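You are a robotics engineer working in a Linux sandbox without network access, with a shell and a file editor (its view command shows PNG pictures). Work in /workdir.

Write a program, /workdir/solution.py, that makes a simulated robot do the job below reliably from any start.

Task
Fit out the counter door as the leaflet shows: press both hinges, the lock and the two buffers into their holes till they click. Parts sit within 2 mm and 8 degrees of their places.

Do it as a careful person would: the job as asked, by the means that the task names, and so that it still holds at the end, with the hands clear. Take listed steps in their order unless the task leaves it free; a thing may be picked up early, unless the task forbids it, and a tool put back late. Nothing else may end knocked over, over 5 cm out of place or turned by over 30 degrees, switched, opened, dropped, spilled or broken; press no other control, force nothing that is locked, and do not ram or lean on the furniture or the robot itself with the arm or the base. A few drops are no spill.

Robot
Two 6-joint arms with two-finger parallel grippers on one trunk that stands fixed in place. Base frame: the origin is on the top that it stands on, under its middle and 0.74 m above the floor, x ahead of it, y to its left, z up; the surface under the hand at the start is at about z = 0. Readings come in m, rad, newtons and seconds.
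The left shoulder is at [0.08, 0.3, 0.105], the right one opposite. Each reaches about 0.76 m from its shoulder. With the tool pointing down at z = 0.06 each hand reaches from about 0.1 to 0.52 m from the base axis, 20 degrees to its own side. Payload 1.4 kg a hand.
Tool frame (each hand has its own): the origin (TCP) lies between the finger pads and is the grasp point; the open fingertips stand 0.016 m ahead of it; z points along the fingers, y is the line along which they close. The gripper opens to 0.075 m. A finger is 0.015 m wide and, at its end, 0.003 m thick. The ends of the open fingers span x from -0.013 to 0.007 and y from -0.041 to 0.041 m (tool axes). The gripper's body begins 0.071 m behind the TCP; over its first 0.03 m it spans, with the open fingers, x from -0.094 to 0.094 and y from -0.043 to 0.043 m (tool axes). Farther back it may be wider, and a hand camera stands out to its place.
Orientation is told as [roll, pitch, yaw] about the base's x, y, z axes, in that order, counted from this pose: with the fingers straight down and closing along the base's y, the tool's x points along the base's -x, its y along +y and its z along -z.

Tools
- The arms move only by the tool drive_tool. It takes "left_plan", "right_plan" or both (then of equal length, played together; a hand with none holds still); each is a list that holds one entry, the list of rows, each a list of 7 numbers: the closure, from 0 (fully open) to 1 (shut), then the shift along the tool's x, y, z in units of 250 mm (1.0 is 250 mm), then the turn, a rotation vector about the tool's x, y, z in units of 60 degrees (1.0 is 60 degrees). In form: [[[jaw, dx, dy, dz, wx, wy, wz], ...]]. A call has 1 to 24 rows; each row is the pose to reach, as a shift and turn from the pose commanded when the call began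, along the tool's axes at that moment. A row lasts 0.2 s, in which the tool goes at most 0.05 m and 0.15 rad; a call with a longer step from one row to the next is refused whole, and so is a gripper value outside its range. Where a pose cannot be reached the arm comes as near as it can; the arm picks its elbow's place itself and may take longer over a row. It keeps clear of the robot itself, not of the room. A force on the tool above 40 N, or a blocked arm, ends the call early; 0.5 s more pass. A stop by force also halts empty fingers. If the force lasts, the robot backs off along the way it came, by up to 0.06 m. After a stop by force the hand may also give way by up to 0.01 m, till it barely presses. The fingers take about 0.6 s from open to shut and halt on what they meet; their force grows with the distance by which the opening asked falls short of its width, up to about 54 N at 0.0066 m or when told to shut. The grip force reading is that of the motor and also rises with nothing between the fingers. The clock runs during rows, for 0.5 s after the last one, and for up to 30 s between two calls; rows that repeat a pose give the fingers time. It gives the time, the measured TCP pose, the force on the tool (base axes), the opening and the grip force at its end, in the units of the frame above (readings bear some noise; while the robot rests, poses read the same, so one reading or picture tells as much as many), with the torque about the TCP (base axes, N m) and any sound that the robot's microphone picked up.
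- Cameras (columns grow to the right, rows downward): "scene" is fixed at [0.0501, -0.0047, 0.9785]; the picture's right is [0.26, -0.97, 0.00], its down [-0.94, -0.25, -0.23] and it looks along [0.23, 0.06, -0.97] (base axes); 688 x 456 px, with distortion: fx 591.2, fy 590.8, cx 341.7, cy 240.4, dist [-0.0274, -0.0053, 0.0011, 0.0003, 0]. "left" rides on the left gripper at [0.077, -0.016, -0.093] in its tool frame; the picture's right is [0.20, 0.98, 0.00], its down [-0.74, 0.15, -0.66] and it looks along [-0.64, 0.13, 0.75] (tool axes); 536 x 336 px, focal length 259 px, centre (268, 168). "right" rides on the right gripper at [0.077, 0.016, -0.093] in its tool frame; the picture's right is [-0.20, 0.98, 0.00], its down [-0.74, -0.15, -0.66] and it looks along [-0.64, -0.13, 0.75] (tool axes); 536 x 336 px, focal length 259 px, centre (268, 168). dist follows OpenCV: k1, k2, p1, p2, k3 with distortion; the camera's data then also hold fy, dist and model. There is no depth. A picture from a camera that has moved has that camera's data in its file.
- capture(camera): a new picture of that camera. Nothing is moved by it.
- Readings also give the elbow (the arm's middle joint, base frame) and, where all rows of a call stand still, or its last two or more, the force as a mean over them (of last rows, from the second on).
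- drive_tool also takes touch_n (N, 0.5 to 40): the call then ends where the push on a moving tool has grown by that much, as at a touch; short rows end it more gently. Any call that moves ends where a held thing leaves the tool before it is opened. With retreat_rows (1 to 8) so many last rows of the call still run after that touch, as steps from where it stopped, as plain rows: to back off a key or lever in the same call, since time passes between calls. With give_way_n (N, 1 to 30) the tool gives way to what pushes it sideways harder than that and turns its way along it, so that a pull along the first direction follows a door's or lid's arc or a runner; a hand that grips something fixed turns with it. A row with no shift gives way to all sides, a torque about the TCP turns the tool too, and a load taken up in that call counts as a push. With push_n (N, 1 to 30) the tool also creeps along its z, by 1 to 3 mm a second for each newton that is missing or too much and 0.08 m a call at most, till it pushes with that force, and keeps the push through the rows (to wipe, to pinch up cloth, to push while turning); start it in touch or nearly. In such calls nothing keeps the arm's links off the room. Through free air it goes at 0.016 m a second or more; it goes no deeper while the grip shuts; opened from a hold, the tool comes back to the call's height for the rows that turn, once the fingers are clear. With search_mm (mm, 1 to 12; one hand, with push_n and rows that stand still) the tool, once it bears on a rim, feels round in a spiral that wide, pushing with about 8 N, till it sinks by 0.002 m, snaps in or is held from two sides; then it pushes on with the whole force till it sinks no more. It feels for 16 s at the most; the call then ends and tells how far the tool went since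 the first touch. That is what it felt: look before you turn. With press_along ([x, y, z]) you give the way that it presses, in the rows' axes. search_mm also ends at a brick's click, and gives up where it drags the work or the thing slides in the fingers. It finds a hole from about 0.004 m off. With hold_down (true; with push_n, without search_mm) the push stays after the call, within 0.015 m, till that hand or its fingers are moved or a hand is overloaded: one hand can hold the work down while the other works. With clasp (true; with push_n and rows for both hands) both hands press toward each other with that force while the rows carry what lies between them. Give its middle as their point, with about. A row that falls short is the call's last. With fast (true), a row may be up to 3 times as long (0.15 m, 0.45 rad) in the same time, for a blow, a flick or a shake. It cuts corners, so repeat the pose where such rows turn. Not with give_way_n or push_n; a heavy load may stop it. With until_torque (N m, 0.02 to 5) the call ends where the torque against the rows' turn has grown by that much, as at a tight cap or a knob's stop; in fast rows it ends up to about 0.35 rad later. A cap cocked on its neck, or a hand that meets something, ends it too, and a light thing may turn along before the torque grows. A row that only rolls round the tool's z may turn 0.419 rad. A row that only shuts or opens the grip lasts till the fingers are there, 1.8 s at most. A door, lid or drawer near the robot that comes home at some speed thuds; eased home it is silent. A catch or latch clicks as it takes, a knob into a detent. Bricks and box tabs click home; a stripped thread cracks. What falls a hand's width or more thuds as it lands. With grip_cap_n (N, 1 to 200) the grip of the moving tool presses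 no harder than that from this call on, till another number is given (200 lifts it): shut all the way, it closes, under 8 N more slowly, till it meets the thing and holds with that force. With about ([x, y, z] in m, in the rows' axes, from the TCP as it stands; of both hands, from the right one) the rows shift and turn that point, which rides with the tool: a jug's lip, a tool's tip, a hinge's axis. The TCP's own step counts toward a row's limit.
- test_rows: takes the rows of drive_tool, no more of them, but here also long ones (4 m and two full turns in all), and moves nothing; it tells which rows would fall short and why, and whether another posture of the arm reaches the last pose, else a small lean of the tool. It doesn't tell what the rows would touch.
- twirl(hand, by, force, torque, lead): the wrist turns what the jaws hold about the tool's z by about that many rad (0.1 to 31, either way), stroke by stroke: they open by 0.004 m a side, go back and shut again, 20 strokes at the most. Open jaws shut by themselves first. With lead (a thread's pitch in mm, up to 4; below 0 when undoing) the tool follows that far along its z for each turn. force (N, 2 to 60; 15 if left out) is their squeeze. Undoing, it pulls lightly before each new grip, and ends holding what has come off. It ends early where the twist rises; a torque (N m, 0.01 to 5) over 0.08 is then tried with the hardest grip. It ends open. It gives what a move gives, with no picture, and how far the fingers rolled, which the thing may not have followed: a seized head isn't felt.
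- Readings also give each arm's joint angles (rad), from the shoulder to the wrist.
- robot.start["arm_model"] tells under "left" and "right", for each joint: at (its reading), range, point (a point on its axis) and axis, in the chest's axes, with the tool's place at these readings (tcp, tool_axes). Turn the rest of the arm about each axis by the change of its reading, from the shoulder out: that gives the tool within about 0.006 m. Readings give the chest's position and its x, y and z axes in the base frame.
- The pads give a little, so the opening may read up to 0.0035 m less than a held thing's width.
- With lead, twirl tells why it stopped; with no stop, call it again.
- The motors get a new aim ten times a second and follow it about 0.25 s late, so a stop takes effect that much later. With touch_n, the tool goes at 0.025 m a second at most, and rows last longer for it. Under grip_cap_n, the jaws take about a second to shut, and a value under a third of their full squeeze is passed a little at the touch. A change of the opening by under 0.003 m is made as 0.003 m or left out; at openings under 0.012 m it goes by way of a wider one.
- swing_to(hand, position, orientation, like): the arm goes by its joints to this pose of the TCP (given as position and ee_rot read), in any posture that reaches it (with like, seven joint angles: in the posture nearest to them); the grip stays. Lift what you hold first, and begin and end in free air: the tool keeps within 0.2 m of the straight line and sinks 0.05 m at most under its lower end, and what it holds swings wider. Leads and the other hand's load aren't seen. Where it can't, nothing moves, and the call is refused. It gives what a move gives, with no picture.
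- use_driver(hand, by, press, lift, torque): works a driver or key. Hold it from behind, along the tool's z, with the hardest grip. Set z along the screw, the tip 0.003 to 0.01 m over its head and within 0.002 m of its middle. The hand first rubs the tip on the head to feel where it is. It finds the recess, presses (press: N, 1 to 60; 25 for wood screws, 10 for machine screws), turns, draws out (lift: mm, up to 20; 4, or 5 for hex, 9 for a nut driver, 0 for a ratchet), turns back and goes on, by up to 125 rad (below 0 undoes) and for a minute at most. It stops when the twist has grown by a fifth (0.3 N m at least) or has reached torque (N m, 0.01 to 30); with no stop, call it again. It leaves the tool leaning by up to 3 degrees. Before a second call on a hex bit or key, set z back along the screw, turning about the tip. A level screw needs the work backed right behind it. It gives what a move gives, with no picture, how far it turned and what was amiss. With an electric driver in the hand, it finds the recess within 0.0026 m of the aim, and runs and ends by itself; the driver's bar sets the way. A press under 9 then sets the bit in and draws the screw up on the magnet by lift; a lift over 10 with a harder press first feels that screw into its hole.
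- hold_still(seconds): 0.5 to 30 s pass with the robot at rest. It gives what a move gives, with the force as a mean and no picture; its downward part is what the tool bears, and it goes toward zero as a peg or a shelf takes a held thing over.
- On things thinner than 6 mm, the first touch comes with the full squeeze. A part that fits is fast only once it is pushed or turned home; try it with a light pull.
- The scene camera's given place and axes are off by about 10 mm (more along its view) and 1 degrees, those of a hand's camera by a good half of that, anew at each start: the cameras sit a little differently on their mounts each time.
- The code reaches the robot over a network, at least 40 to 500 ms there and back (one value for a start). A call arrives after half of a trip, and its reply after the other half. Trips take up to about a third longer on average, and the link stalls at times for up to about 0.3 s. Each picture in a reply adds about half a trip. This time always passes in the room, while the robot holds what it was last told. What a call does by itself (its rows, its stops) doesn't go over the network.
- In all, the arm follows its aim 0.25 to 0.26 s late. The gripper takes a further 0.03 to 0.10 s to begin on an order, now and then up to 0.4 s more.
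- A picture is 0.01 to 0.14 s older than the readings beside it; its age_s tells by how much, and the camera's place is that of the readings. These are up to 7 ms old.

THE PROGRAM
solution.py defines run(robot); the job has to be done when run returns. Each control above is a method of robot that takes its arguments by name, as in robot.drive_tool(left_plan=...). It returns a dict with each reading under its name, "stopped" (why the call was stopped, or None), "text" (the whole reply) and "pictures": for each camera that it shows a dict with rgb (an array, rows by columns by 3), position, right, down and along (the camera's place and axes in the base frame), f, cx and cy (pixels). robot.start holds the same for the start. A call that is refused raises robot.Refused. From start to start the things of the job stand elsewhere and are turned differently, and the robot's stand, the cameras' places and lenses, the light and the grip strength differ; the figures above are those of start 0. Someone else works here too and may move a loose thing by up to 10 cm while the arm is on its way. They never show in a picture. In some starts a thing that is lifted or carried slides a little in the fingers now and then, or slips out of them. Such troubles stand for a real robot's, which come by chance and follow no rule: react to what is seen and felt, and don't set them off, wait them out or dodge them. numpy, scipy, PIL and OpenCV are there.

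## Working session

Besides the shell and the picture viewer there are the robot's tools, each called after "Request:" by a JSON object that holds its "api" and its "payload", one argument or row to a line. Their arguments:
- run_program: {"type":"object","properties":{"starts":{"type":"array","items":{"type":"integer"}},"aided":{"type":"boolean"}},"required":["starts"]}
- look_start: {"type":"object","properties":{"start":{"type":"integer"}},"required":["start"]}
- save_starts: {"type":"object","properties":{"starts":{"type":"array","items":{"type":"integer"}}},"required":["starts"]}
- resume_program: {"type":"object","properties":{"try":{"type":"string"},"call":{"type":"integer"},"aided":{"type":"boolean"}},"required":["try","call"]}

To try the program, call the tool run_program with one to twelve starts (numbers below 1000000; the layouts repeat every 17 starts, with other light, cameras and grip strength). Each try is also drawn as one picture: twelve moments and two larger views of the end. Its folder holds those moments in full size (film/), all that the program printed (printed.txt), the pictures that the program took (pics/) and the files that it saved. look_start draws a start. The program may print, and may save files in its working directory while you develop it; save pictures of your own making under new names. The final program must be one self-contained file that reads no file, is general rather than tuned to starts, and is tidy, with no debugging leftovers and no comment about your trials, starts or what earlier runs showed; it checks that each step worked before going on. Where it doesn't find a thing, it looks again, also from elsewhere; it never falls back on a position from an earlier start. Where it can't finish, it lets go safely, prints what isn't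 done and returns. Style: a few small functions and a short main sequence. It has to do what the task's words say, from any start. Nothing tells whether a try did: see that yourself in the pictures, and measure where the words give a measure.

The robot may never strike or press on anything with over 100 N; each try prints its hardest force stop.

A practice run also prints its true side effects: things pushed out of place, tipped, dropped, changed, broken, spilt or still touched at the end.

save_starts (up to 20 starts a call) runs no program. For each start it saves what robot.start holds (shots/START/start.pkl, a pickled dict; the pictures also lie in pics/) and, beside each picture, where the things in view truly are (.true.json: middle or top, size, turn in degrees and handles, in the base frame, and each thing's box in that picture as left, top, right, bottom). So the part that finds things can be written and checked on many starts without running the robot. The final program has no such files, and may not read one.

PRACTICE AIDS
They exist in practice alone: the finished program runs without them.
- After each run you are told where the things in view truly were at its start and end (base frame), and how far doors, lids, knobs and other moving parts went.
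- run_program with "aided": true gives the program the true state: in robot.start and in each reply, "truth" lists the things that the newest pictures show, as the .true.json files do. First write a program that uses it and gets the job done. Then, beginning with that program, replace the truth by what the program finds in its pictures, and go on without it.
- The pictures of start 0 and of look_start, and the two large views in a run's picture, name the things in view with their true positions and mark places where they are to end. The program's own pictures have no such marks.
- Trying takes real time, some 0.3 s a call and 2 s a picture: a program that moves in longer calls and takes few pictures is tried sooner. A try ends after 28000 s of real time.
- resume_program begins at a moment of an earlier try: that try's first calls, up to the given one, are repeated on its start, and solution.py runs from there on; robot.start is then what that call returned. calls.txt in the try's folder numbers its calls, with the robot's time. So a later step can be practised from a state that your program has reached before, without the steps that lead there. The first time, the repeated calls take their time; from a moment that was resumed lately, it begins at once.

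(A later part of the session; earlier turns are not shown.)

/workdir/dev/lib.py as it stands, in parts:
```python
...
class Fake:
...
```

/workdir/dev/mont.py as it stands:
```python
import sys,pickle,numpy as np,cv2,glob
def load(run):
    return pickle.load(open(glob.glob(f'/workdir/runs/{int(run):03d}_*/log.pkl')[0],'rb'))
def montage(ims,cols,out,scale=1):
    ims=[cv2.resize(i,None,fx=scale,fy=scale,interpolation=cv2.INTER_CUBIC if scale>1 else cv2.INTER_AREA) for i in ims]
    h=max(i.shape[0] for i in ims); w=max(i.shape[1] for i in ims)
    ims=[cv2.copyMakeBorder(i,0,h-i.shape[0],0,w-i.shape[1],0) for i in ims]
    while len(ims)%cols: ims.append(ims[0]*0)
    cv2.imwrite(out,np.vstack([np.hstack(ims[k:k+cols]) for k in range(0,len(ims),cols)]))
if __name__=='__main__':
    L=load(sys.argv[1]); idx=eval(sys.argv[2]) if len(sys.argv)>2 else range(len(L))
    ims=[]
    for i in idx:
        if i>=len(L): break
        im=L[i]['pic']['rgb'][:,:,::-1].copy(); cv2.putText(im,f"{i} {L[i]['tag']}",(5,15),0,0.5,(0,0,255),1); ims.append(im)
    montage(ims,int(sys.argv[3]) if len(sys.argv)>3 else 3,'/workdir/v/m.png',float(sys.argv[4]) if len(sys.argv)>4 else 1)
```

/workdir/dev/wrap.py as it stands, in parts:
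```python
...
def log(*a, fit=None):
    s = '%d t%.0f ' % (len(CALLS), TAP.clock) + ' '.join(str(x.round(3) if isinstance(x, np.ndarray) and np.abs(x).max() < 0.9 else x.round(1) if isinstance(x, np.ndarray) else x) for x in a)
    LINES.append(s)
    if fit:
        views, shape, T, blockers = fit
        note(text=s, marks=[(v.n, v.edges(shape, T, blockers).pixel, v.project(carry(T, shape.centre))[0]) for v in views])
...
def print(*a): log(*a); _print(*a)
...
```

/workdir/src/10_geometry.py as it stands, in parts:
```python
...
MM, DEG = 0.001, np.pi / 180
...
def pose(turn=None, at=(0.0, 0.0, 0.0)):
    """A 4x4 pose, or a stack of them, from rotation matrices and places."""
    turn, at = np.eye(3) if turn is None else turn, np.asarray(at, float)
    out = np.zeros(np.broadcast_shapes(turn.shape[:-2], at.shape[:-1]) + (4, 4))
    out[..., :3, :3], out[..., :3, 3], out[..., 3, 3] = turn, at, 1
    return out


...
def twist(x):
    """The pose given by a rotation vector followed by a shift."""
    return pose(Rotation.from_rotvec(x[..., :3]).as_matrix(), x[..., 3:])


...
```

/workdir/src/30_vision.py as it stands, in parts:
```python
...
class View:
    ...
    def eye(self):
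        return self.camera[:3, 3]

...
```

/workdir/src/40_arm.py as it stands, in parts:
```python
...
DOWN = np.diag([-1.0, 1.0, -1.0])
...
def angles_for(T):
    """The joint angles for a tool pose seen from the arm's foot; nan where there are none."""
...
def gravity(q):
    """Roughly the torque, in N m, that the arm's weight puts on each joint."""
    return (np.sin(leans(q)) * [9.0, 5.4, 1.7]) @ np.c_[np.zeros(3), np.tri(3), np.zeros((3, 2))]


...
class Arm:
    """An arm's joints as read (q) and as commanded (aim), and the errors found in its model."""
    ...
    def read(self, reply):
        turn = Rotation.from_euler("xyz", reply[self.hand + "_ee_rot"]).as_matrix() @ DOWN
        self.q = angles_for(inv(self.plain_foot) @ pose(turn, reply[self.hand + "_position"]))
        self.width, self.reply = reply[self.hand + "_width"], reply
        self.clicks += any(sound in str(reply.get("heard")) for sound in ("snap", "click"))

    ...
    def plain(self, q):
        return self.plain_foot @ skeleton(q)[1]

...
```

```bash
cd /workdir; cat src/75_parts* src/80_handle* src/90_main*
```

```text
# ---------------------------------------------------------------- finding the parts

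FEET = [box([0, y - 0.11, -1], [0.12, y + 0.11, 1]) for y in (-0.3, 0.3)]


class Part(Thing):
    def __init__(self, kind, T=None):
        super().__init__(kind.name, kind.shape, T)
        self.kind, self.in_hand, self.home, self.failures = kind, None, False, 0


def peaks(bench, kind, views):
    """The likeliest places of a part, going by its colour."""
    evidence = part_maps(bench, views)[KINDS.index(kind)].astype("f4")
    fine, wide = (cv2.GaussianBlur(evidence, (0, 0), share * kind.size / CELL).ravel() for share in (0.2, 0.8))
    points = CELLS + np.outer(bench.ground(CELLS) + 0.01, Z)
    taken = MAST + FEET + bench.leaflet + [solid for part in bench.parts for solid in part.boxes(3 * MM)]
    evidence = (fine - wide) * (distance(taken, points) > 0)
    evidence *= norm(points - carry(bench.door.pose, KINDS[1].seats[:, :3, 3]), axis=1) > 0.016
    found = []
    while len(found) < 3 and evidence.max() > kind.faintest:
        found.append(points[evidence.argmax()])
        log("  peak", kind.name, found[-1], round(evidence.max(), 2))  #dev
        evidence *= norm(points - found[-1], axis=1) > 0.01 + 0.6 * kind.size
    return found


def recognise(bench, kind, views, near):
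    """The agreement and the pose of the best fit of a kind of part near a point, however it lies there."""
    reach = 0.008 + 0.3 * kind.size
    grounds = np.unique(bench.ground(near + flat_shifts(reach + 0.01, 5 * MM)))
    postures = [raised(kind.postures, ground) for ground in grounds]
    if SLAB_TOP in grounds:
        postures.append(raised(lying(kind.shape, [(0, 0)]), SLAB_TOP - kind.depth + np.array([0, 4 * MM])))
    yaws = pose(about(Z, np.arange(0, 2 * np.pi, min(0.009 / kind.size, 15 * DEG))), near * [1, 1, 0])
    return best_fit(views, kind.shape, yaws @ np.concatenate(postures)[:, None], flat_shifts(reach, reach / 10),
                    spread_of([4, 4, 8], [4, 4, 1]), bench.blockers(), 2)


def close_views(bench, near):
    arm = bench.nearest_arm(near)
    bench.park(bench.other(arm))
    q = np.zeros((0, 6))
    for closest in (0.13, 0.17, 0.21, 0.25, 0.3):
        if len(q) < 30:
            q = np.vstack([q, bench.outlooks(arm, near, closest, closest + 0.04, 45)])
    eyes = (arm.tool(q, q) @ arm.mount)[:, :3, 3]
    return [bench.look_from(arm, goal) for goal in varied(q, 3, arm.q, unit(eyes - near))]


def inspect(bench, part, near):
    """Look closely at a spot, and say whether the part is there."""
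    views = close_views(bench, near)
    score, T = recognise(bench, part.kind, views, near)
    shown = [agreement([view], part.shape, T, bench.blockers(), 2) for view in views]
    log("  inspect", part.name, carry(T, part.shape.centre)[0], "tilt %.0f" % (np.arccos(T[2, 2]) / DEG), round(score, 2), np.array(shown).T.ravel(), fit=(views, part.shape, T, bench.blockers()))  #dev
    if score < 0.45 or any(share < 0.2 and count > 30 for share, count in shown):
        return False
    part.pose = T
    bench.parts.append(part)
    return True


def search(bench, part, views, last=None):
    """Look for a part in the views at hand, then round its likeliest place, then farther and farther out."""
    for areas in ([0.13], [0.22], [0.22, *bench.boards], bench.arms, bench.arms, []):
        for near in peaks(bench, part.kind, views):
            if inspect(bench, part, near):
                return True
            last = near if last is None else last
        first = len(bench.views)
        for area in areas:
            if isinstance(area, Arm):
                bench.scan(area, workspace(area), 8, 0.24, 0.36)
            elif isinstance(area, Thing):
                bench.scan(bench.nearest_arm(area.centre), round_about(area.pose, 0.15, 0.18), 5, 0.22, 0.33)
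            elif last is not None:
                bench.scan(bench.nearest_arm(last), round_about(pose(at=last), area, area), 4, 0.22, 0.33)
        views = bench.views[first:]
    return False


def find_parts(bench):
    """Find the tallest parts first, so that the hands may come lower for the others."""
    views = list(bench.views)
    for kind in KINDS:
        bench.headroom = kind.headroom
        for _ in kind.seats:
            search(bench, Part(kind), views)
    bench.headroom = 0.0


def find_again(bench, part):
    """Find a part that has been let go of, or that is not where it was."""
    last = part.centre * [1, 1, 0]
    last[2] = bench.ground(last[None])[0] + 0.01
    bench.parts.remove(part)
    bench.headroom = part.kind.headroom
    try:
        return inspect(bench, part, last) or search(bench, part, [], last)
    finally:
        bench.headroom = 0.0
# ---------------------------------------------------------------- taking, placing and pressing

def go_above(bench, arm, tool, height):
    """Travel to over a tool pose, as near to this height as the arm allows."""
    q = arm.solve(raised(tool, np.linspace(height, 0, 12)))
    bench.park(bench.other(arm))
    bench.travel(arm, np.clip(q[np.argmax(slack(q) > -0.08)], LOW + 0.02, HIGH - 0.02))


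def rise(arm, height):
    arm.slide(raised(arm.tool(), height), step=0.005)


def push(arm, force, aims=None, **options):
    """Press straight down with a force."""
    here, below = arm.plain(arm.solve(raised(arm.tool(), np.array([0, -5 * MM]))))
    down = unit((inv(here) @ below)[:3, 3])
    arm.play([arm.aim] * 3 if aims is None else aims, push_n=force, press_along=down.tolist(), **options)


def see_part(bench, part, view):
    """Fit a part that should lie about where it was found."""
    blockers = bench.blockers(part)
    if agreement([view], part.shape, part.pose, blockers)[1] > 25:
        shifts = lattice(span(5 * MM, MM), span(5 * MM, MM), [0]) @ view.camera[:3, :3].T
        score, T = best_fit([view], part.shape, [part.pose[None]], shifts, spread_of([0.7, 0.7, 1.5], [1, 1, 0.3]), blockers)
        log("  see part %.2f" % score, (T - part.pose)[:3, 3] / MM, fit=([view], part.shape, T, blockers))  #dev
        if score < 0.4:
            raise Trouble(f"the {part.name} is not where it was")
        part.pose = T


def see_in_hand(bench, arm, view):
    """Fit the held part, which can have slid along the pads and turned between them."""
    part, tool = arm.load, arm.tool()
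    for slid, turned in ((3 * MM, 6 * DEG), (12 * MM, 40 * DEG)):
        poses = tool @ pose(about(Y, span(turned, 3 * DEG))) @ part.in_hand
        shifts = lattice(span(slid, MM), [0], span(slid, MM)) @ tool[:3, :3].T
        score, T = best_fit([view], part.shape, [poses], shifts, spread_of([0.7, 2, 0.7], [2, 0.5, 2]),
                            bench.blockers(part), frame=tool)
        log("  in hand %.2f" % score, untwist(inv(tool) @ T @ inv(part.in_hand)) / spread_of(1, 1), arm.width, fit=([view], part.shape, T, bench.blockers(part)))  #dev
        if score > 0.45 and arm.holds:
            part.pose, part.in_hand = T, inv(tool) @ T
            return
    raise Trouble(f"the {part.name} slipped")


def see_door(bench, view, near):
    """The door's pose as this view has it, which takes up what is left of the arm's errors."""
    blockers = [solid for part in bench.parts for solid in part.solids(MM)]
    T = refine([view], DOOR, bench.door.pose, spread_of([0.3, 0.3, 2], [4, 4, 1]), blockers, pose(at=near), (8, 5, 3, 2, 1.5))
    score, count = agreement([view], DOOR, T, blockers)
    log("  door %.2f %d" % (score, count), (carry(T @ inv(bench.door.pose), near[None])[0] - near) / MM, fit=([view], DOOR, T, blockers))  #dev
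    if score < 0.35 and count > 30:
        raise Trouble("the door is not where it was")
    return T


def pick(bench, plan):
    """Take a part and lift it clear; gives the arm that holds it."""
    part, (arm, hold, width, opening) = plan.part, plan.first_grip()
    log("pick", part.name, arm.hand, "cost %.1f" % plan.cost, "tilts %.0f %.0f" % tuple(np.arccos(-T[2, 2]) / DEG * np.sign(T[2, 0]) for T in (part.pose @ hold, hold)), width, opening)  #dev
    tips = carry(part.pose @ hold, FINGERS[1].skin)[:, 2].min()
    arm.set_jaws(opening)
    go_above(bench, arm, part.pose @ hold, carry(part.pose, part.shape.corners)[:, 2].max() - tips + 12 * MM)
    see_part(bench, part, bench.snap(arm))
    tool = part.pose @ hold
    arm.slide(tool, step=0.005, touch_n=8)
    if norm((arm.tool() - tool)[:3, 3]) > 4 * MM:
        raise Trouble(f"the fingers met something by the {part.name}")
    arm.settle(tool, 1.3 * MM)
    arm.set_jaws(0)
    log("  gripped", untwist(inv(tool) @ arm.tool()) / spread_of(1, 1), arm.width)  #dev
    if not arm.holds:
        raise Trouble(f"the fingers missed the {part.name}")
    part.in_hand, arm.load = inv(arm.tool()) @ part.pose, part
    part.in_hand[1, 3] = inv(hold)[1, 3]
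    arm.sync()
    rise(arm, 0.032)
    see_in_hand(bench, arm, bench.snap(arm))
    return arm


def let_go(bench, arm):
    """Open the fingers and lift them clear of the part."""
    part = arm.load
    arm.set_jaws(arm.width + 0.01)
    arm.load = None
    tips = carry(arm.tool(), FINGERS[1].skin)[:, 2].min()
    rise(arm, np.clip(carry(part.pose, part.shape.corners)[:, 2].max() - tips, 0, 0.06) + 0.02)


def set_down(bench, arm):
    """Lower the held part on to what is under it, and let go."""
    part = arm.load
    if arm.holds:
        skin = carry(arm.tool() @ part.in_hand, part.shape.corners)
        arm.slide(raised(arm.tool(), min((bench.ground(skin) - skin[:, 2]).max(), 0)), step=0.005, touch_n=5)
    part.pose = arm.tool() @ part.in_hand
    let_go(bench, arm)


def look_at_fit(bench, arm, spot):
    """The place of the hole under the held part, from a picture that shows both."""
    view = bench.snap(arm)
    see_in_hand(bench, arm, view)
    place = see_door(bench, view, (bench.door.pose @ spot)[:3, 3]) @ spot
    log("  fit", untwist(inv(place) @ arm.load.pose) / spread_of(1, 1))  #dev
    return place


def feel_in(arm, place):
    """Lower the held part into its hole, feeling round for it where it lands on the rim."""
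    part = arm.load

    def proud():
        return (arm.tool() @ part.in_hand - place)[2, 3]

    push(arm, 5)
    log("  light", untwist(inv(place) @ arm.tool() @ part.in_hand) / spread_of(1, 1), said(arm))  #dev
    if proud() > part.kind.depth / 2:
        push(arm, 10, search_mm=3)
        log("  search", untwist(inv(place) @ arm.tool() @ part.in_hand) / spread_of(1, 1), said(arm))  #dev
    if proud() > part.kind.depth / 2 and len(part.kind.spins) == 1:
        held = arm.tool() @ part.in_hand
        push(arm, 8, arm.paced(arm.solve(spun(held, 5 * DEG * np.sin(np.arange(1, 21) * np.pi / 10)) @ inv(part.in_hand)), 0.01))
        log("  twist", untwist(inv(place) @ arm.tool() @ part.in_hand) / spread_of(1, 1), said(arm))  #dev


def insert(bench, arm, spot):
    """Put the held part into its hole, and push it home if the fingers leave room for that."""
    part, depth = arm.load, arm.load.kind.depth
    go_above(bench, arm, bench.door.pose @ spot @ inv(part.in_hand), depth + 0.018)
    for _ in range(4):
        for height in (7 * MM, 3 * MM):
            place = look_at_fit(bench, arm, spot)
            arm.settle(raised(place, depth + height) @ inv(part.in_hand))
        feel_in(arm, place)
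        place = look_at_fit(bench, arm, spot)
        if (part.pose - place)[2, 3] < 0.6 * depth:
            break
        rise(arm, 8 * MM)
    else:
        raise Trouble(f"the {part.name} did not find its hole")
    if carry(inv(part.in_hand), FINGERS[1].skin)[:, 2].min() > 0:
        push(arm, 30)
        log("  firm", untwist(inv(place) @ arm.tool() @ part.in_hand) / spread_of(1, 1), said(arm))  #dev
    part.pose = raised(bench.door.pose @ spot, MM)
    let_go(bench, arm)


def press(bench, part):
    """Press a part that stands in its hole with the shut fingertips."""
    arm, hold = fingertips_on(bench, part)
    arm.set_jaws(0)
    go_above(bench, arm, part.pose @ hold, 0.018)
    shift = see_door(bench, bench.snap(arm), part.centre) @ inv(bench.door.pose)
    tool = shift @ part.pose @ hold
    arm.settle(raised(tool, 6 * MM), 1.5 * MM)
    push(arm, 30)
    log("  press", arm.hand, untwist(inv(tool) @ arm.tool()) / spread_of(1, 1), said(arm))  #dev
    rise(arm, 0.03)
    arm.set_jaws(0.03)
    return arm
# ---------------------------------------------------------------- the job

def stands_in(bench, part, spot):
    """Whether the part stands in the hole at a spot of the door, pressed home or not."""
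    off = inv(bench.door.pose @ spot) @ part.pose
    return (norm(off[:2, 3]) < 4 * MM and off[2, 3] < 0.7 * part.kind.depth and off[2, 2] > np.cos(20 * DEG)
            and (len(part.kind.spins) > 1 or off[0, 0] > np.cos(15 * DEG)))


def next_plan(bench, kind):
    """The cheapest first step of the cheapest way to share out the loose parts among the free holes."""
    parts = [part for part in bench.parts if part.kind is kind]
    free = [spot for spot in kind.seats if not any(stands_in(bench, part, spot) for part in parts)]
    loose = [part for part in parts if not any(stands_in(bench, part, spot) for spot in kind.seats)]
    plans = [[Plan(bench, part, spot) for spot in free] for part in loose]
    shares = [[row[k] for row, k in zip(plans, order)] for order in permutations(range(len(free)), len(loose))]
    return min(min(shares, key=lambda share: sum(min(plan.cost, 99) for plan in share)), key=lambda plan: plan.cost)


def is_home(bench, part, arm, clicks):
    """Whether the part has clicked, and a picture shows it in its place."""
    view = bench.snap(arm)
    shift = see_door(bench, view, part.centre) @ inv(bench.door.pose)
    seat = min(bench.door.pose @ part.kind.seats, key=lambda T: norm(T[:3, 3] - part.centre))
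    score, count = agreement([view], part.shape, shift @ seat, bench.blockers(part), 1.5)
    log("  home? %.2f %d" % (score, count), bench.clicks - clicks, fit=([view], part.shape, shift @ seat, bench.blockers(part)))  #dev
    if bench.clicks > clicks and (score > 0.35 or count < 20):
        part.pose, part.home = seat, True
    return part.home


def advance(bench, part, plan):
    """Bring a part to its hole and press it home, or put it down where it can be gripped better."""
    clicks = bench.clicks
    if plan:
        arm = pick(bench, plan)
        place, seats = plan.best_place(arm)
        if not seats:
            log("  lay", place[:3, 3], "tilt %.0f" % (np.arccos(place[2, 2]) / DEG))  #dev
            go_above(bench, arm, place @ inv(part.in_hand), 0.02)
            see_in_hand(bench, arm, bench.snap(arm))
            return set_down(bench, arm)
        insert(bench, arm, inv(bench.door.pose) @ place)
    for _ in range(2):
        if bench.clicks == clicks:
            arm = press(bench, part)
    is_home(bench, part, arm, clicks)


def back_off(bench):
    for arm in bench.arms:
        if arm.load:
            set_down(bench, arm)
        elif arm.tool()[2, 3] < 0.12:
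            arm.set_jaws(max(arm.opening, 0.03))
            rise(arm, 0.04)


def fit(bench, kind):
    """Fit all parts of a kind, trying afresh from wherever a part has got to."""
    for _ in range(10 * len(kind.seats)):
        waiting = [part for part in bench.parts if part.kind is kind and not part.home]
        if not waiting:
            return
        standing = [part for part in waiting for spot in kind.seats if stands_in(bench, part, spot)]
        plan = None if standing else next_plan(bench, kind)
        part = plan.part if plan else standing[0]
        try:
            advance(bench, part, plan)
        except Trouble as trouble:
            print(f"Trying again: {trouble}")
            part.failures += 1
            back_off(bench)
        if not part.home:
            find_again(bench, part)


def run(robot):
    bench = Bench(robot)
    try:
        survey(bench)
        find_parts(bench)
        for kind in KINDS:
            fit(bench, kind)
        for arm in bench.arms:
            bench.park(arm)
    except Trouble as trouble:
        print(f"Stopped: {trouble}")
        back_off(bench)
    for kind in KINDS:
        done = sum(part.home for part in bench.parts if part.kind is kind)
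        if done < len(kind.seats):
            print(f"Not done: {len(kind.seats) - done} of {len(kind.seats)} {kind.name}(s)")
```

```bash
cd /workdir; cat dev/build.sh dev/wrap.py dev/lib.py dev/fits.py dev/calls.py dev/pics.py; ls dev runs shots
```

```text
#!/bin/bash
# usage: build.sh [dev files...]  (none: final)
cd /workdir
for f in src/[0-9]*.py; do cat $f; echo; echo; done | sed -e :a -e '/^\n*$/{$d;N;ba' -e '}' > solution.py
if [ $# = 0 ]; then sed -i '/#dev$/d' solution.py; fi
for f in "$@"; do echo; echo; cat dev/$f; done >> solution.py
python -m py_compile solution.py && wc -l solution.py
# ======== dev wrapper
import pickle, time, traceback
NOTES, CALLS, LINES, BENCH = [], [], [], []
def note(**kw): NOTES.append(dict(kw, call=len(CALLS)))
def said(arm):
    r = [c[2] for c in CALLS if c[0] == 'drive_tool'][-1]
    return 'F%s ' % r[arm.hand + '_ft_force'] + ' | '.join(l[:150] for l in r['text'].split('\n') if not l.startswith(('left', 'right', 'chest', 'clock')))
def log(*a, fit=None):
    s = '%d t%.0f ' % (len(CALLS), TAP.clock) + ' '.join(str(x.round(3) if isinstance(x, np.ndarray) and np.abs(x).max() < 0.9 else x.round(1) if isinstance(x, np.ndarray) else x) for x in a)
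    LINES.append(s)
    if fit:
        views, shape, T, blockers = fit
        note(text=s, marks=[(v.n, v.edges(shape, T, blockers).pixel, v.project(carry(T, shape.centre))[0]) for v in views])
_snap = Bench.snap
def snap(self, arm):
    v = _snap(self, arm); v.n = len(CALLS) - 1; BENCH[:] = [self]
    return v
Bench.snap = snap
_print = print
def print(*a): log(*a); _print(*a)
def save_bench(bench, name='bench.pkl'):
    d = dict(views=[dict(v.__dict__, arm=v.arm.hand, rgb=None) for v in bench.views], door=bench.door.pose, boards=[b.pose for b in bench.boards], leaflet=bench.leaflet,
             arms=[{k: v for k, v in a.__dict__.items() if k not in ('robot', 'load', 'reply')} for a in bench.arms], parts=[(p.name, p.pose) for p in bench.parts])
    pickle.dump(d, open(name, 'wb'))
_next_plan = next_plan
def next_plan(bench, kind):
    save_bench(bench, 'bench%d.pkl' % len(CALLS)); log('plan', kind.name)
    return _next_plan(bench, kind)
class Tap:
    def __init__(s, robot): s.r = robot; s.start = robot.start; s.Refused = robot.Refused; s.clock = 0
    def __getattr__(s, name):
        def call(**kw):
            try: out = getattr(s.r, name)(**kw)
            except s.r.Refused as e:
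                CALLS.append((name, kw, {'refused': str(e)})); print('REFUSED', name, str(e)[:200]); raise
            keep = dict(out)
            keep['pictures'] = {k: dict(p, rgb=cv2.imencode('.png', p['rgb'])[1]) for k, p in (out.get('pictures') or {}).items()}
            CALLS.append((name, kw, keep)); s.clock = out.get('clock', s.clock)
            if out.get('stopped') or out.get('heard'): log('    !', out.get('stopped') or '', out.get('heard') or '')
            return out
        return call
_run = run
def run(robot):
    global TAP
    np.set_printoptions(precision=3, suppress=True, linewidth=200)
    t = time.process_time(); TAP = tap = Tap(robot)
    try: _run(tap)
    except Exception: print(traceback.format_exc()[-1200:])
    finally:
        pickle.dump(dict(start=robot.start, calls=CALLS, notes=NOTES), open('log.pkl', 'wb'))
        print('cpu %.0f s, pictures %d' % (time.process_time() - t, sum(c[0] == 'capture' for c in CALLS)))
        open('log.txt', 'w').write('\n'.join(LINES) + '\n')
import glob,pickle,json,time,sys
for _f in sorted(glob.glob('/workdir/src/[0-9]*.py')):
    exec(compile(open(_f).read(),_f,'exec'))
from mont import load,montage
np.set_printoptions(precision=2,suppress=True,linewidth=200)
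def draw(view,items,scale=3,centre=None,half=70,gamma=0.7):
    im=(255*(view.rgb[:,:,::-1]/255.)**gamma).astype('u1')
    o=np.zeros(2)
    if centre is not None:
        c=view.project(np.array(centre,float).reshape(1,3))[0].round().astype(int); o=c-half
        im=cv2.warpAffine(im,np.array([[1,0,-o[0]],[0,1,-o[1]]],float),(2*half,2*half))
    im=cv2.resize(im,None,fx=scale,fy=scale,interpolation=cv2.INTER_CUBIC)
    for k,(shape,T,bl) in enumerate(items):
        for p in view.edges(shape,T,bl).pixel:
            cv2.circle(im,tuple((((p-o+.5)*scale-.5)*16).astype(int)),12,[(0,255,0),(0,0,255),(255,0,0),(255,0,255),(255,255,0)][k%5],-1,16,4)
    return im
def text(im,s): cv2.putText(im,s,(3,14),0,.5,(0,0,0),3); cv2.putText(im,s,(3,14),0,.5,(0,255,255),1); return im
exec(open('/workdir/dev/truthworld.py').read())
class Fake:
    class Refused(Exception): pass
def getlog(run,start=None):
    f=glob.glob(f'/workdir/runs/{int(run):03d}_start{"*" if start is None else start}/log.pkl')[0]
    L=pickle.load(open(f,'rb'))
    for c in L['calls']:
        for p in c[2].get('pictures',{}).values(): p['rgb']=cv2.imdecode(p['rgb'],1)
    return L
class Replay(Fake):
    def __init__(s,L): s.L=L; s.start=L['start']; s.n=0
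    def __getattr__(s,name):
        def call(**kw):
            if s.n>=len(s.L['calls']): raise EOFError
            c=s.L['calls'][s.n]; s.n+=1
            assert c[0]==name,(s.n,c[0],name)
            if 'refused' in c[2]: raise s.Refused(c[2]['refused'])
            return c[2]
        return call
def views_of(L):
    """bench + all hand views of a log (uncalibrated)"""
    r=Replay(L); b=Bench(r); V=[]; b.scene=[]; last={}
    for n,(name,kw,out) in enumerate(L['calls']):
        if name=='capture':
            if kw['camera']=='scene': r.n=n; b.scene.append(b.overview()); continue
            arm=b.arms[kw['camera']=='right']; r.n=n; v=b.snap(arm); v.n=n; v.q_read=getattr(arm,'q_read',arm.q); v.last=last.get(arm.hand); V.append(v)
        elif 'left_position' in out:
            for arm in b.arms:
                q=arm.q; arm.read(out); arm.q_read=arm.q
                if name=='swing_to' and kw['hand']==arm.hand: arm.aim=angles_for(inv(arm.plain_foot)@pose(Rotation.from_euler('xyz',kw['orientation']).as_matrix()@DOWN,kw['position']))
                if arm.hand+'_plan' in kw:
                    row=np.array(kw[arm.hand+'_plan'][0][-1]); arm.opening=OPEN*(1-row[0])
                    arm.aim=arm.q if out['stopped'] else angles_for(inv(arm.plain_foot)@arm.plain(arm.aim)@twist(np.r_[row[4:]*60*DEG,row[1:4]*.25]))
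                if arm.hand+'_plan' in kw: last[arm.hand]=arm.q-q
    return b,V
def plot(series,title='',size=(300,260),line=False):
    im=np.full((size[1],size[0],3),255,'u1'); A=np.vstack([np.c_[x,y] for x,y in series]); lo,hi=A.min(0),A.max(0); hi=hi+1e-9
    f=lambda p:((p-lo)/(hi-lo)*[size[0]-40,-(size[1]-50)]+[20,size[1]-22]).astype(int)
    o=f(np.zeros(2)); cv2.line(im,(int(np.clip(o[0],-9,9999)),0),(int(np.clip(o[0],-9,9999)),size[1]),(200,)*3); cv2.line(im,(0,int(np.clip(o[1],-9,9999))),(size[0],int(np.clip(o[1],-9,9999))),(200,)*3)
    for k,(x,y) in enumerate(series):
        c=[(0,0,255),(0,160,0),(255,0,0),(200,0,200),(0,160,200),(160,160,0)][k%6]; P=f(np.c_[x,y])
        for p in P: cv2.circle(im,tuple(map(int,p)),2,c,-1)
        if line: cv2.polylines(im,[P.astype('i4')],False,c)
    cv2.putText(im,title+' y %.2f..%.2f'%(lo[1],hi[1]),(3,12),0,.42,0); cv2.putText(im,'x %.2f..%.2f'%(lo[0],hi[0]),(3,size[1]-4),0,.42,0); cv2.rectangle(im,(0,0),(size[0]-1,size[1]-1),0)
    return im
def load_bench(run,start,name='bench.pkl'):
    d=pickle.load(open(f'/workdir/runs/{int(run):03d}_start{start}/{name}','rb')); S=pickle.load(open(f'/workdir/shots/{start%17}/start.pkl','rb'))
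    r=Fake(); r.start=S; b=Bench(r); b.door=Thing('door',DOOR,d['door']); b.boards=[Thing('board',BOARD,T) for T in d['boards']]; b.leaflet=d['leaflet']
    for a,e in zip(b.arms,d['arms']): a.__dict__.update(e)
    for e in d['views']:
        v=View.__new__(View); v.__dict__.update(e,arm=b.arms[e['arm']=='right'],rgb=cv2.imdecode(e['rgb'],1)); b.views.append(v)
    b.parts=[Part([k for k in KINDS if k.name==n][0],T) for n,T in d['parts']]
    return b
# usage: fits.py RUN START half call-range...   shows logged fits
from lib import *
f=f'/workdir/runs/{int(sys.argv[1]):03d}_start{sys.argv[2]}/log.pkl'; L=pickle.load(open(f,'rb')); half=int(sys.argv[3]); ims=[]
R=[list(map(int,a.split('-'))) for a in sys.argv[4:]]
for N in L['notes']:
    if 'marks' not in N or not any(r[0]<=N['call']<=r[-1] for r in R): continue
    if (' door ' in N['text'])!=(half==0): continue
    for n,px,c in N['marks']:
        im=cv2.imdecode(list(L['calls'][n][2]['pictures'].values())[0]['rgb'],1)[:,:,::-1]; im=(255*(im/255.)**0.6).astype('u1'); o=np.zeros(2); sc=1
        if half: o=c.round()-half; sc=130/half; im=cv2.resize(cv2.warpAffine(im,np.array([[1,0,-o[0]],[0,1,-o[1]]],float),(2*half,2*half)),(260,260),interpolation=cv2.INTER_CUBIC)
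        im=np.ascontiguousarray(im)
        for p in px: cv2.circle(im,tuple((((p-o+.5)*sc-.5)*16).astype(int)),10,(0,255,0),-1,16,4)
        w=N['text'].split(); ims.append(text(im,' '.join([w[0]]+w[2:5])))
montage(ims[:30],6 if half else 3,'../v/m.png'); print(len(ims))
from lib import *
L=getlog(sys.argv[1],sys.argv[2]); a,b=int(sys.argv[3]),int(sys.argv[4])
for n,(name,kw,out) in enumerate(L['calls']):
    if not a<=n<b: continue
    if name=='capture': print(n,'capture',kw['camera']); continue
    h='left' if 'left_plan' in kw or kw.get('hand')=='left' else 'right'; rows=kw.get(h+'_plan',[[]])[0]
    if 'refused' in out: print(n,name,out); continue
    print(n,h[0],name[:5],len(rows),'t%.0f'%out['clock'],np.array(rows[-1])*[1,250,250,250,60,60,60] if rows else '',(np.array(out[h+'_position'])*1000).round(1),'F',out[h+'_ft_force'],'w',out[h+'_width'],{k:v for k,v in kw.items() if 'plan' not in k and k not in('press_along','position','orientation','hand')} or '',[l[:110] for l in out['text'].split('\n') if not l.startswith(('left_','right_','chest','clock','left j','right j'))] or '')
from lib import *
L=getlog(sys.argv[1],sys.argv[2]); ims=[]
for n in map(int,sys.argv[3:]):
    p=list(L['calls'][n][2]['pictures'].values())[0]; ims.append(text(cv2.resize(np.ascontiguousarray(p['rgb'][:,:,::-1]),(804,504),interpolation=cv2.INTER_CUBIC),str(n)))
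montage(ims,2,'../v/m.png')
dev:
base.py
build.sh
cal.pkl
cal.py
cal0.py
cal2.py
cal9.pkl
calls.py
col.py
door_geo.py
e1.py
e10.py
e2.py
e3.py
e4.py
e5.py
e6.py
e7.py
e8.py
e9.py
fing.pkl
fits.py
kin.py
lib.py
mont.py
pics.py
t1.py
t10.py
t11.py
t12.py
t13.py
t14.py
t15.py
t16.py
t17.py
t18.py
t19.py
t2.py
t20.py
t21.py
t22.py
t23.py
t24.py
t3.py
t4.py
t5.py
t6.py
t7.py
t8.py
t9.py
truthworld.py
wrap.py

runs:
003_start12
004_start0
005_start0
006_start0
007_start0
008_start0
008_start17
009_start0
009_start1
009_start12
010_start0
010_start1
010_start11
010_start12
010_start15
010_start2
010_start21
010_start3
010_start4
010_start7
010_start8
010_start9
011_start0
012_start0
012_start7
013_start0
013_start7
014_start0
014_start7
015_start17
015_start18
015_start19
015_start20
015_start21
015_start22
015_start23
015_start24
015_start25
016_start18
016_start19
017_start0
017_start7

shots:
0
1
10
11
12
13
14
15
16
17
18
19
2
20
21
22
23
24
25
26
27
28
29
3
30
31
32
33
4
5
6
7
8
9
```

View /workdir/start0/pics/000_scene.png

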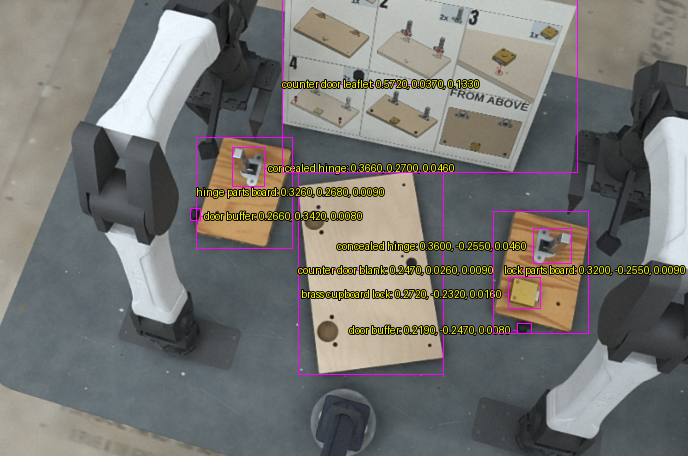

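```bash
cd /workdir; cut -c1-220 runs/017_start0/log.txt | head -120; cat dev/t24.py; cat dev/truthworld.py
```

```text
72 t186   peak hinge [ 0.352 -0.248  0.028] 0.28
72 t186   peak hinge [0.364 0.256 0.028] 0.28
79 t215   inspect hinge [ 0.357 -0.257  0.049] tilt 0 0.78 [  0.7   0.8   0.9 192.3 219.1 161.1]
79 t215   peak hinge [ 0.352 -0.248  0.028] 0.28
79 t215   peak hinge [0.364 0.256 0.028] 0.28
85 t234   inspect hinge [ 0.357 -0.258  0.048] tilt 0 0.72 [  0.8   0.7   0.6 133.9 186.5 161.9]
85 t234   peak lock [ 0.268 -0.232  0.028] 0.7
92 t259   inspect lock [ 0.269 -0.234  0.017] tilt 2 0.61 [  0.6   0.6   0.6 158.  158.  136.5]
92 t259   peak buffer [0.268 0.336 0.01 ] 0.64
92 t259   peak buffer [ 0.216 -0.248  0.01 ] 0.64
92 t259   peak buffer [ 0.428 -0.6    0.01 ] 0.37
100 t287   inspect buffer [0.269 0.338 0.008] tilt 90 0.73 [ 0.7  0.6  0.7 39.4 57.5 54.2]
100 t287   peak buffer [ 0.216 -0.248  0.01 ] 0.64
100 t287   peak buffer [ 0.428 -0.6    0.01 ] 0.37
100 t287   peak buffer [0.372 0.26  0.028] 0.35
109 t316   inspect buffer [ 0.217 -0.248  0.009] tilt 88 0.62 [ 0.5  0.7  0.5 51.8 47.3 55.4]
109 t316 plan hinge
109 t316 pick hinge right cost 3.3 tilts -15 -15 0.015 0.028999999999999998
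112 t323   see part 0.70 [ 0.001  0.089 -0.876]
116 t340   gripped [-0.196 -0.036  0.258 -0.593  0.657 -0.632] 0.0174
119 t343   in hand 0.65 [ 0.5 -2.1 -0.   0.5 -0.3 -0.6] 0.0174
119 t343 Trying again: no free way for the right arm
128 t367   inspect hinge [ 0.357 -0.257  0.048] tilt 0 0.72 [  0.7   0.6   0.8 225.8 134.7 179.1]
128 t367 plan hinge
128 t367 pick hinge right cost 3.3 tilts -15 -15 0.015 0.028999999999999998
132 t383   see part 0.65 [-0.795  0.535 -0.856]
135 t394   gripped [-0.3  0.2  0.3 -0.8  1.2 -0.3] 0.0174
138 t398   in hand 0.64 [ 0.1  0.4  0.3 -1.4 -0.3 -1.4] 0.0174
138 t398 Trying again: no free way for the right arm
147 t421   inspect hinge [ 0.356 -0.257  0.048] tilt 1 0.76 [  0.7   0.7   0.8 204.9 188.  171.6]
147 t421 plan hinge
147 t421 pick hinge right cost 3.8 tilts -16 -15 0.015 0.028999999999999998
150 t431   see part 0.72 [ 0.028 -0.335 -0.043]
153 t442   gripped [-0.102  0.15   0.44  -0.877  0.828 -0.286] 0.0174
156 t446   in hand 0.58 [ 0.4 -2.7 -0.2  1.8  0.  -2.2] 0.0174
156 t446 Trying again: no free way for the right arm
165 t470   inspect hinge [ 0.356 -0.257  0.048] tilt 1 0.73 [  0.7   0.6   0.8 194.6 182.8 144.9]
165 t470 plan hinge
165 t470 pick hinge right cost 3.8 tilts -15 -15 0.015 0.028999999999999998
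169 t485   see part 0.65 [-0.203 -0.036 -0.05 ]
173 t502   gripped [-0.039  0.074  0.011 -0.084 -0.343 -0.055] 0.0174
176 t506   in hand 0.62 [-0.1 -0.6  0.   0.6 -0.2 -1.6] 0.0174
176 t506 Trying again: no free way for the right arm
186 t531   inspect hinge [ 0.356 -0.256  0.048] tilt 1 0.71 [  0.7   0.6   0.8 223.4 132.2 148. ]
186 t531 plan hinge
186 t531 pick hinge right cost 4.0 tilts -1 0 0.015 0.028999999999999998
190 t547   see part 0.70 [ 0.165 -0.045 -0.043]
192 t552   gripped [-0.3 -0.2  0.  -0.2  0.3 -0.9] 0.0174
195 t556   in hand 0.71 [ 0.4 -1.5  0.   1.  -0.2 -0.2] 0.0174
199 t570   in hand 0.71 [ 0.082  0.557  0.066 -0.769 -0.095  0.742] 0.0174
199 t570   door 0.82 97 [ 0.481  0.187 -0.707]
199 t570   fit [-0.2  0.1 -0.2 -0.4  1.4 28.7]
203 t586   in hand 0.74 [-0.046  0.37   0.069 -0.582 -0.128  0.641] 0.0174
203 t586   door 0.84 82 [ 1.1  0.6 -0.1]
203 t586   fit [-0.3  0.  -0.2 -0.5  0.5 17.5]
208 t604   light [ 0.1 -0.  -0.1 -0.3  1.1 10.9] F[0.9, 3.2, 1.7] 
210 t623   search [ 0.2 -0.6 -0.2  0.6  0.4  2.2] F[-0.9, 2.9, 12.1] the right tool went since the first touch: [-0.0002, -0.0003, -0.0002]
211 t623   in hand 0.72 [-0.002  0.358  0.032 -0.587 -0.014  0.553] 0.0174
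211 t623   door 0.85 74 [ 1.2  0.6 -0.4]
211 t623   fit [-0.1 -0.7 -0.2  0.5  0.7  2. ]
213 t625   firm [ 0.7 -1.1 -0.1 -0.6  1.2  2.3] F[-0.2, 3.7, 11.1] 
220 t643   door 0.84 208 [ 0.424 -0.418  0.103]
223 t650   press left [ 0.1 -1.  -0.1 -0.4  0.4 -2.5] F[-0.3, 2.0, 9.9] 
228 t658   door 0.85 210 [ 0.784 -0.36   0.153]
231 t666   press left [ 0.2 -0.9 -0.1 -0.5  0.1 -2.2] F[-0.3, 1.2, 9.4] 
234 t670   door 0.85 185 [ 0.899 -0.311  0.051]
234 t670   home? 0.46 167 0
241 t688   inspect hinge [0.13  0.061 0.047] tilt 1 0.6 [  0.5   0.6   0.6 198.8 190.7 208.6]
245 t706   door 0.85 200 [ 0.027 -0.384  0.023]
248 t714   press left [ 0.2 -0.6 -0.  -1.9 -0.6 -1.9] F[-1.0, 0.5, 10.3] 
253 t722   door 0.84 206 [ 0.785 -0.368  0.224]
256 t730   press left [ 0.1 -0.9  0.1 -0.3 -0.3 -2.2] F[-0.9, 1.3, 9.8] 
259 t734   door 0.84 183 [ 0.892 -0.362  0.257]
259 t734   home? 0.49 170 0
265 t748   inspect hinge [0.129 0.061 0.047] tilt 1 0.61 [  0.6   0.7   0.5 172.2 211.2 160.5]
268 t764   door 0.84 202 [ 0.216 -0.581  0.152]
271 t772   press left [ 0.2 -0.9 -0.  -0.3 -0.8 -2. ] F[-0.2, 1.8, 9.9] 
276 t780   door 0.84 210 [ 0.826 -0.102  0.037]
279 t788   press left [ 0.3 -0.9  0.1 -0.3 -0.6 -2.2] F[-2.0, 1.7, 9.6] 
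282 t792   door 0.84 181 [ 0.431 -0.392  0.076]
282 t792   home? 0.49 179 0
289 t808   inspect hinge [0.13  0.061 0.049] tilt 0 0.57 [  0.5   0.7   0.5 187.6 140.7 162.6]
292 t822   door 0.84 207 [ 0.765 -0.526  0.337]
295 t830   press left [ 0.018 -0.426 -0.075  0.784  0.732  0.029] F[-0.4, 0.6, 7.5] 
300 t838   door 0.84 203 [ 0.585 -0.334  0.103]
303 t846   press left [-0.1 -0.2 -0.1  1.2  0.4 -0.2] F[0.2, 1.2, 8.1] 
306 t851   door 0.85 188 [ 0.392 -0.197  0.119]
306 t851   home? 0.47 174 0
312 t863   inspect hinge [0.13  0.061 0.049] tilt 1 0.54 [  0.5   0.5   0.6 182.5 183.9 167.6]
315 t879   door 0.84 204 [ 0.672 -0.49   0.343]
318 t887   press left [ 0.1 -0.2 -0.   1.1  0.1  0.4] F[-1.1, 0.3, 7.7] 
323 t895   door 0.84 200 [ 0.584 -0.464  0.332]
326 t903   press left [-0.  -0.4 -0.1  1.3 -0.3  0.1] F[-0.4, 0.1, 8.0] 
329 t907   door 0.84 180 [ 0.163 -0.577  0.21 ]
329 t907   home? 0.47 176 0
335 t920   inspect hinge [0.129 0.062 0.047] tilt 1 0.64 [  0.7   0.6   0.6 200.  185.3 195.7]
339 t938   door 0.85 212 [ 0.742 -0.358  0.219]
342 t946   press left [-0.  -0.8  0.  -0.4  0.2 -1.8] F[-1.2, 1.6, 8.9] 
347 t954   door 0.84 209 [ 0.726 -0.194  0.176]
350 t962   press left [ 0.1 -0.9  0.1 -0.  -0.4 -2.1] F[0.0, 1.3, 9.4] 
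353 t966   door 0.85 183 [ 1.1 -0.4  0.2]
353 t966   home? 0.46 184 0
360 t982   inspect hinge [0.13  0.061 0.047] tilt 0 0.59 [  0.5   0.7   0.5 183.  196.8 186.4]
363 t999   door 0.84 208 [ 0.542 -0.381  0.327]
366 t1006   press left [ 0.1 -0.7 -0.2 -0.4 -0.  -2.1] F[-0.5, 1.4, 9.8] 
371 t1015   door 0.84 208 [ 0.268 -0.473  0.287]
374 t1022   press left [ 0.2 -0.8 -0.1 -0.3 -0.5 -2.1] F[-0.5, 1.6, 9.5] 
377 t1026   door 0.84 187 [ 1.  -0.3  0.2]
377 t1026   home? 0.49 167 0
384 t1043   inspect hinge [0.13  0.061 0.049] tilt 1 0.61 [  0.6   0.6   0.6 171.1 173.  150.2]
387 t1060   door 0.84 203 [ 0.691 -0.512  0.407]
390 t1068   press left [-0.05  -0.244 -0.007  0.759  0.279 -0.173] F[0.6, 1.2, 8.9] 
395 t1076   door 0.84 198 [ 0.274 -0.358  0.036]
398 t1084   press left [ 0.003 -0.536 -0.035  0.485 -0.249 -0.422] F[-0.9, -0.1, 8.6] 
401 t1088   door 0.84 181 [ 0.579 -0.257  0.14 ]
401 t1088   home? 0.46 171 0
407 t1101   inspect hinge [0.13  0.061 0.049] tilt 1 0.59 [  0.5   0.5   0.6 187.9 187.3 199.9]
410 t1118   door 0.84 207 [ 0.649 -0.348  0.282]
413 t1126   press left [-0.  -0.3 -0.   1.1  0.2 -0.1] F[-0.6, 1.5, 8.9] 
418 t1134   door 0.85 204 [ 0.881 -0.311  0.238]
from lib import *
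import re
for f in sorted(glob.glob('/workdir/runs/*/log.pkl')):
    L=pickle.load(open(f,'rb'))
    if not isinstance(L,dict): continue
    seen=[]
    for n,(name,kw,out) in enumerate(L['calls']):
        if "robot's body" in out.get('text','') or 'refused' in out:
            if 'refused' in out: print(f[-22:],n,out['refused'][:150]); continue
            r=Fake(); r.start=L['start']; a=Arm(r,'left' if 'left_plan' in kw else 'right'); a.read(out)
            if any(np.abs(a.q-q).max()<.1 for q in seen): continue
            seen.append(a.q); J=carry(a.foot,skeleton(a.q)[0]); C,R=a.balls(a.q,0.02,False)
            def seg(P,A,B): t=np.clip((P-A)@(B-A)/norm(B-A)**2,0,1); return norm(P-A-t[:,None]*(B-A),axis=1)
            d=seg(C,J[0],J[1])-R; d[:5]=9; e=seg(C,J[0]*[1,1,0],J[0])-R; e[:4]=9; m=seg(C,np.zeros(3),0.3*Z)-R
            print(f[-22:-8],n,a.hand,a.q,a.tool()[:3,3],'upper %.3f(%d) foot %.3f(%d) mast %.3f(%d)'%(d.min(),d.argmin(),e.min(),e.argmin(),m.min(),m.argmin()))
def leaflet_solids(T):
    return placed(T, [hull(np.array([[x, y, z] for x in (-0.215, 0.215) for y, z in ((-0.005, 0), (0.15, 0.27), (0.2, 0.27), (0.2, 0))]))])
def from_truth(bench, things):
    bench.boards, bench.parts = [], []
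    for t in things:
        R = about(Z, t['yaw'] * DEG); c = np.array(t['centre'])
        if 'blank' in t['name']: bench.door = Thing('door', DOOR, pose(R, [c[0], c[1], SLAB_TOP]))
        if 'parts board' in t['name']: bench.boards.append(Thing('board', BOARD, pose(R, [c[0], c[1], SLAB_TOP])))
        if 'leaflet' in t['name']: bench.leaflet = leaflet_solids(pose(R, [c[0], c[1], 0]) @ pose(at=[0, -0.0965, 0]))
```

```bash
cd /workdir; grep -n "buffer\|left the tool\|thud" runs/017_start0/log.txt | cut -c1-170 | sed -n 12,70p; echo; grep -n "buffer\|left the tool\|thud" runs/017_start7/log.txt | cut -c1-170 | sed -n 8,60p
```

```text
269:903 t2429 plan buffer
270:903 t2429 pick buffer right cost 7.9 tilts -54 35 0.0158 0.0298
276:925 t2485   inspect buffer [0.185 0.002 0.026] tilt 90 0.8 [ 0.8  0.7  0.7 57.4 59.1 56.1]
277:925 t2485 plan buffer
278:925 t2485 pick buffer right cost 8.4 tilts -55 35 0.0158 0.0298
280:930 t2503 Trying again: the fingers met something by the buffer
281:939 t2526   inspect buffer [0.185 0.002 0.027] tilt 89 0.82 [ 0.7  0.7  0.8 55.3 54.  57.4]
282:939 t2526 plan buffer
283:939 t2526 pick buffer right cost 7.9 tilts -54 35 0.0158 0.0298
287:950 t2561     ! stopped in row 24 (right hand): the held thing left the tool; the commanded pose is now the measured one 
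288:951 t2562 Trying again: stopped in row 24 (right hand): the held thing left the tool; the commanded pose is now the measured one
289:960 t2582   inspect buffer [ 0.139 -0.107  0.027] tilt 90 0.84 [ 0.7  0.8  0.8 52.7 52.3 64.5]
290:960 t2582 plan buffer
291:960 t2582 pick buffer right cost 9.0 tilts -51 39 0.0158 0.0298
298:974 t2624 Trying again: the buffer slipped
299:984 t2646   inspect buffer [0.182 0.001 0.026] tilt 89 0.68 [ 0.8  0.3  0.8 62.7 55.4 53.4]
300:984 t2646 plan buffer
301:984 t2646 pick buffer right cost 10.0 tilts -54 35 0.0158 0.0298
307:1007 t2708   inspect buffer [0.182 0.004 0.027] tilt 89 0.81 [ 0.7  0.8  0.8 57.7 52.6 56.1]
308:1007 t2708 plan buffer
309:1007 t2708 pick buffer right cost 8.6 tilts -50 39 0.0158 0.0298
315:1031 t2775   inspect buffer [0.181 0.002 0.026] tilt 90 0.68 [ 0.8  0.7  0.4 53.1 59.9 53. ]
316:1031 t2775 plan buffer
317:1031 t2775 pick buffer right cost 9.9 tilts -55 35 0.0158 0.0298
321:1044 t2818     ! stopped in row 18 (right hand): the held thing left the tool; the commanded pose is now the measured one 
322:1045 t2818 Trying again: stopped in row 18 (right hand): the held thing left the tool; the commanded pose is now the measured one
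323:1054 t2839   inspect buffer [ 0.173 -0.111  0.009] tilt 40 0.14 [ 0.1  0.1  0.1 23.4 22.5 23.7]
324:1063 t2862   peak buffer [ 0.188 -0.152  0.01 ] 0.66
325:1063 t2862   peak buffer [ 0.264 -0.228  0.028] 0.52
326:1063 t2862   peak buffer [0.132 0.052 0.028] 0.51
327:1069 t2877   inspect buffer [ 0.187 -0.151  0.008] tilt 91 0.85 [ 0.7  0.8  0.8 53.4 54.  59.2]
328:1069 t2877 plan buffer
329:1069 t2877 pick buffer right cost 18.9 tilts -1 90 0.0158 0.0298
336:1092 t2937   inspect buffer [0.244 0.027 0.025] tilt 90 0.7 [ 0.8  0.4  0.8 44.9 55.9 51.2]
337:1092 t2937 plan buffer
338:1092 t2937 pick buffer right cost 19.4 tilts -15 75 0.0158 0.0298
345:1117 t3003   inspect buffer [0.244 0.029 0.025] tilt 90 0.83 [ 0.7  0.8  0.8 60.9 47.1 53.1]
346:1117 t3003 plan buffer
347:1117 t3003 pick buffer left cost 19.6 tilts -15 -105 0.0158 0.0298
349:1122 t3020 Trying again: the fingers met something by the buffer
350:1131 t3040   inspect buffer [0.245 0.029 0.026] tilt 89 0.79 [ 0.7  0.7  0.7 64.6 38.6 40.3]
351:1131 t3040 plan buffer
352:1131 t3040 pick buffer right cost 10.5 tilts -44 45 0.0158 0.0298
356:1145 t3084     ! stopped in row 3 (right hand): the held thing left the tool; the commanded pose is now the measured one thud
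357:1146 t3085 Trying again: stopped in row 3 (right hand): the held thing left the tool; the commanded pose is now the measured one
358:1155 t3107   inspect buffer [ 0.197 -0.111  0.03 ] tilt 140 0.18 [ 0.2  0.2  0.1 27.1 57.2 61.5]
359:1164 t3134   peak buffer [ 0.212 -0.156  0.01 ] 0.65
360:1164 t3134   peak buffer [0.132 0.056 0.028] 0.52
361:1164 t3134   peak buffer [ 0.26  -0.224  0.028] 0.31
362:1170 t3149   inspect buffer [ 0.215 -0.159  0.008] tilt 61 0.8 [ 0.7  0.8  0.7 53.6 53.6 54.8]
363:1170 t3149 plan buffer
364:1170 t3149 pick buffer right cost 6.9 tilts 16 -45 0.0158 0.0298
412:1248 t3342 Trying again: the buffer did not find its hole
413:1259 t3366   inspect buffer [ 0.161 -0.099  0.027] tilt 90 0.84 [ 0.8  0.8  0.7 64.2 55.3 52.5]
414:1259 t3366 plan buffer
415:1259 t3366 pick buffer left cost 18.8 tilts 0 90 0.0158 0.0298
417:1265 t3390 Trying again: the fingers met something by the buffer
418:1275 t3416   inspect buffer [ 0.16  -0.1    0.027] tilt 89 0.83 [ 0.8  0.8  0.7 53.5 60.9 54.4]
419:1275 t3416 plan buffer

16:117 t339   inspect buffer [ 0.282 -0.335  0.02 ] tilt 2 0.78 [ 0.7  0.7  0.8 60.6 59.5 67.5]
```

```bash
cd /workdir/dev; cat > t25.py <<'E'
from lib import *
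def jac(a,q):
    T=a.plain(q); J=[]
    for k in range(6):
        U=a.plain(q+1e-5*np.eye(6)[k]); J.append(np.r_[(U-T)[:3,3],Rotation.from_matrix(U[:3,:3]@T[:3,:3].T).as_rotvec()]/1e-5)
    return np.array(J).T
for st in (0,7):
    L=pickle.load(open(f'/workdir/runs/017_start{st}/log.pkl','rb')); r=Fake(); r.start=L['start']; arms=[Arm(r,'left'),Arm(r,'right')]; D=[]
    for name,kw,out in L['calls']:
        if 'left_position' not in out: continue
        for a in arms:
            a.read(out)
            if name=='swing_to' and kw['hand']==a.hand: a.aim=angles_for(inv(a.plain_foot)@pose(Rotation.from_euler('xyz',kw['orientation']).as_matrix()@DOWN,kw['position']))
            if a.hand+'_plan' in kw:
                row=np.array(kw[a.hand+'_plan'][0][-1]); a.aim=angles_for(inv(a.plain_foot)@a.plain(a.aim)@twist(np.r_[row[4:]*60*DEG,row[1:4]*.25]))
                if out['stopped'] or 'push_n' in kw or 'reach' in out['text']: continue
                tau=jac(a,a.q).T@np.r_[out[a.hand+'_ft_force'],out[a.hand+'_moment']]
                D.append(np.r_[a.aim-a.q,tau,gravity(a.q),a.side])
    D=np.array(D); D=D[np.isfinite(D).all(1)]; D=D[np.abs(D[:,:6]).max(1)<.1]
    for side in (1,-1):
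        E=D[D[:,-1]==side]; s=''
        for k in range(6):
            A=np.c_[E[:,k],E[:,12+k],np.ones(len(E))]; x=np.linalg.lstsq(A,-E[:,6+k],rcond=None)[0]
            s+=' K%.1f g%.3f r%.2f/%.2f |'%(x[0],x[1],np.std(A@x+E[:,6+k]),np.std(E[:,6+k]))
        print(st,side,len(E),s)
E
python t25.py
```

```text
0 1 344  K0.8 g0.000 r0.18/0.18 | K-3.0 g0.006 r0.28/0.28 | K16.1 g-0.086 r0.48/0.60 | K-6.4 g-0.108 r0.30/0.32 | K-0.5 g0.000 r0.12/0.12 | K1.1 g0.000 r0.06/0.06 |
0 -1 519  K11.7 g0.000 r0.21/0.22 | K6.3 g-0.010 r0.34/0.35 | K33.1 g0.053 r0.35/0.62 | K-9.1 g0.000 r0.36/0.38 | K-0.2 g0.000 r0.12/0.12 | K1.9 g0.000 r0.07/0.07 |
7 1 136  K8.1 g0.000 r0.26/0.28 | K0.5 g0.000 r0.35/0.35 | K27.3 g0.156 r0.36/0.63 | K-4.7 g-0.032 r0.35/0.36 | K-1.8 g0.000 r0.13/0.14 | K1.0 g0.000 r0.07/0.07 |
7 -1 57  K7.2 g0.000 r0.20/0.20 | K-3.0 g0.017 r0.35/0.35 | K36.7 g-0.043 r0.29/0.64 | K-8.4 g-0.235 r0.31/0.35 | K-2.1 g0.000 r0.16/0.16 | K0.1 g0.000 r0.06/0.06 |
```

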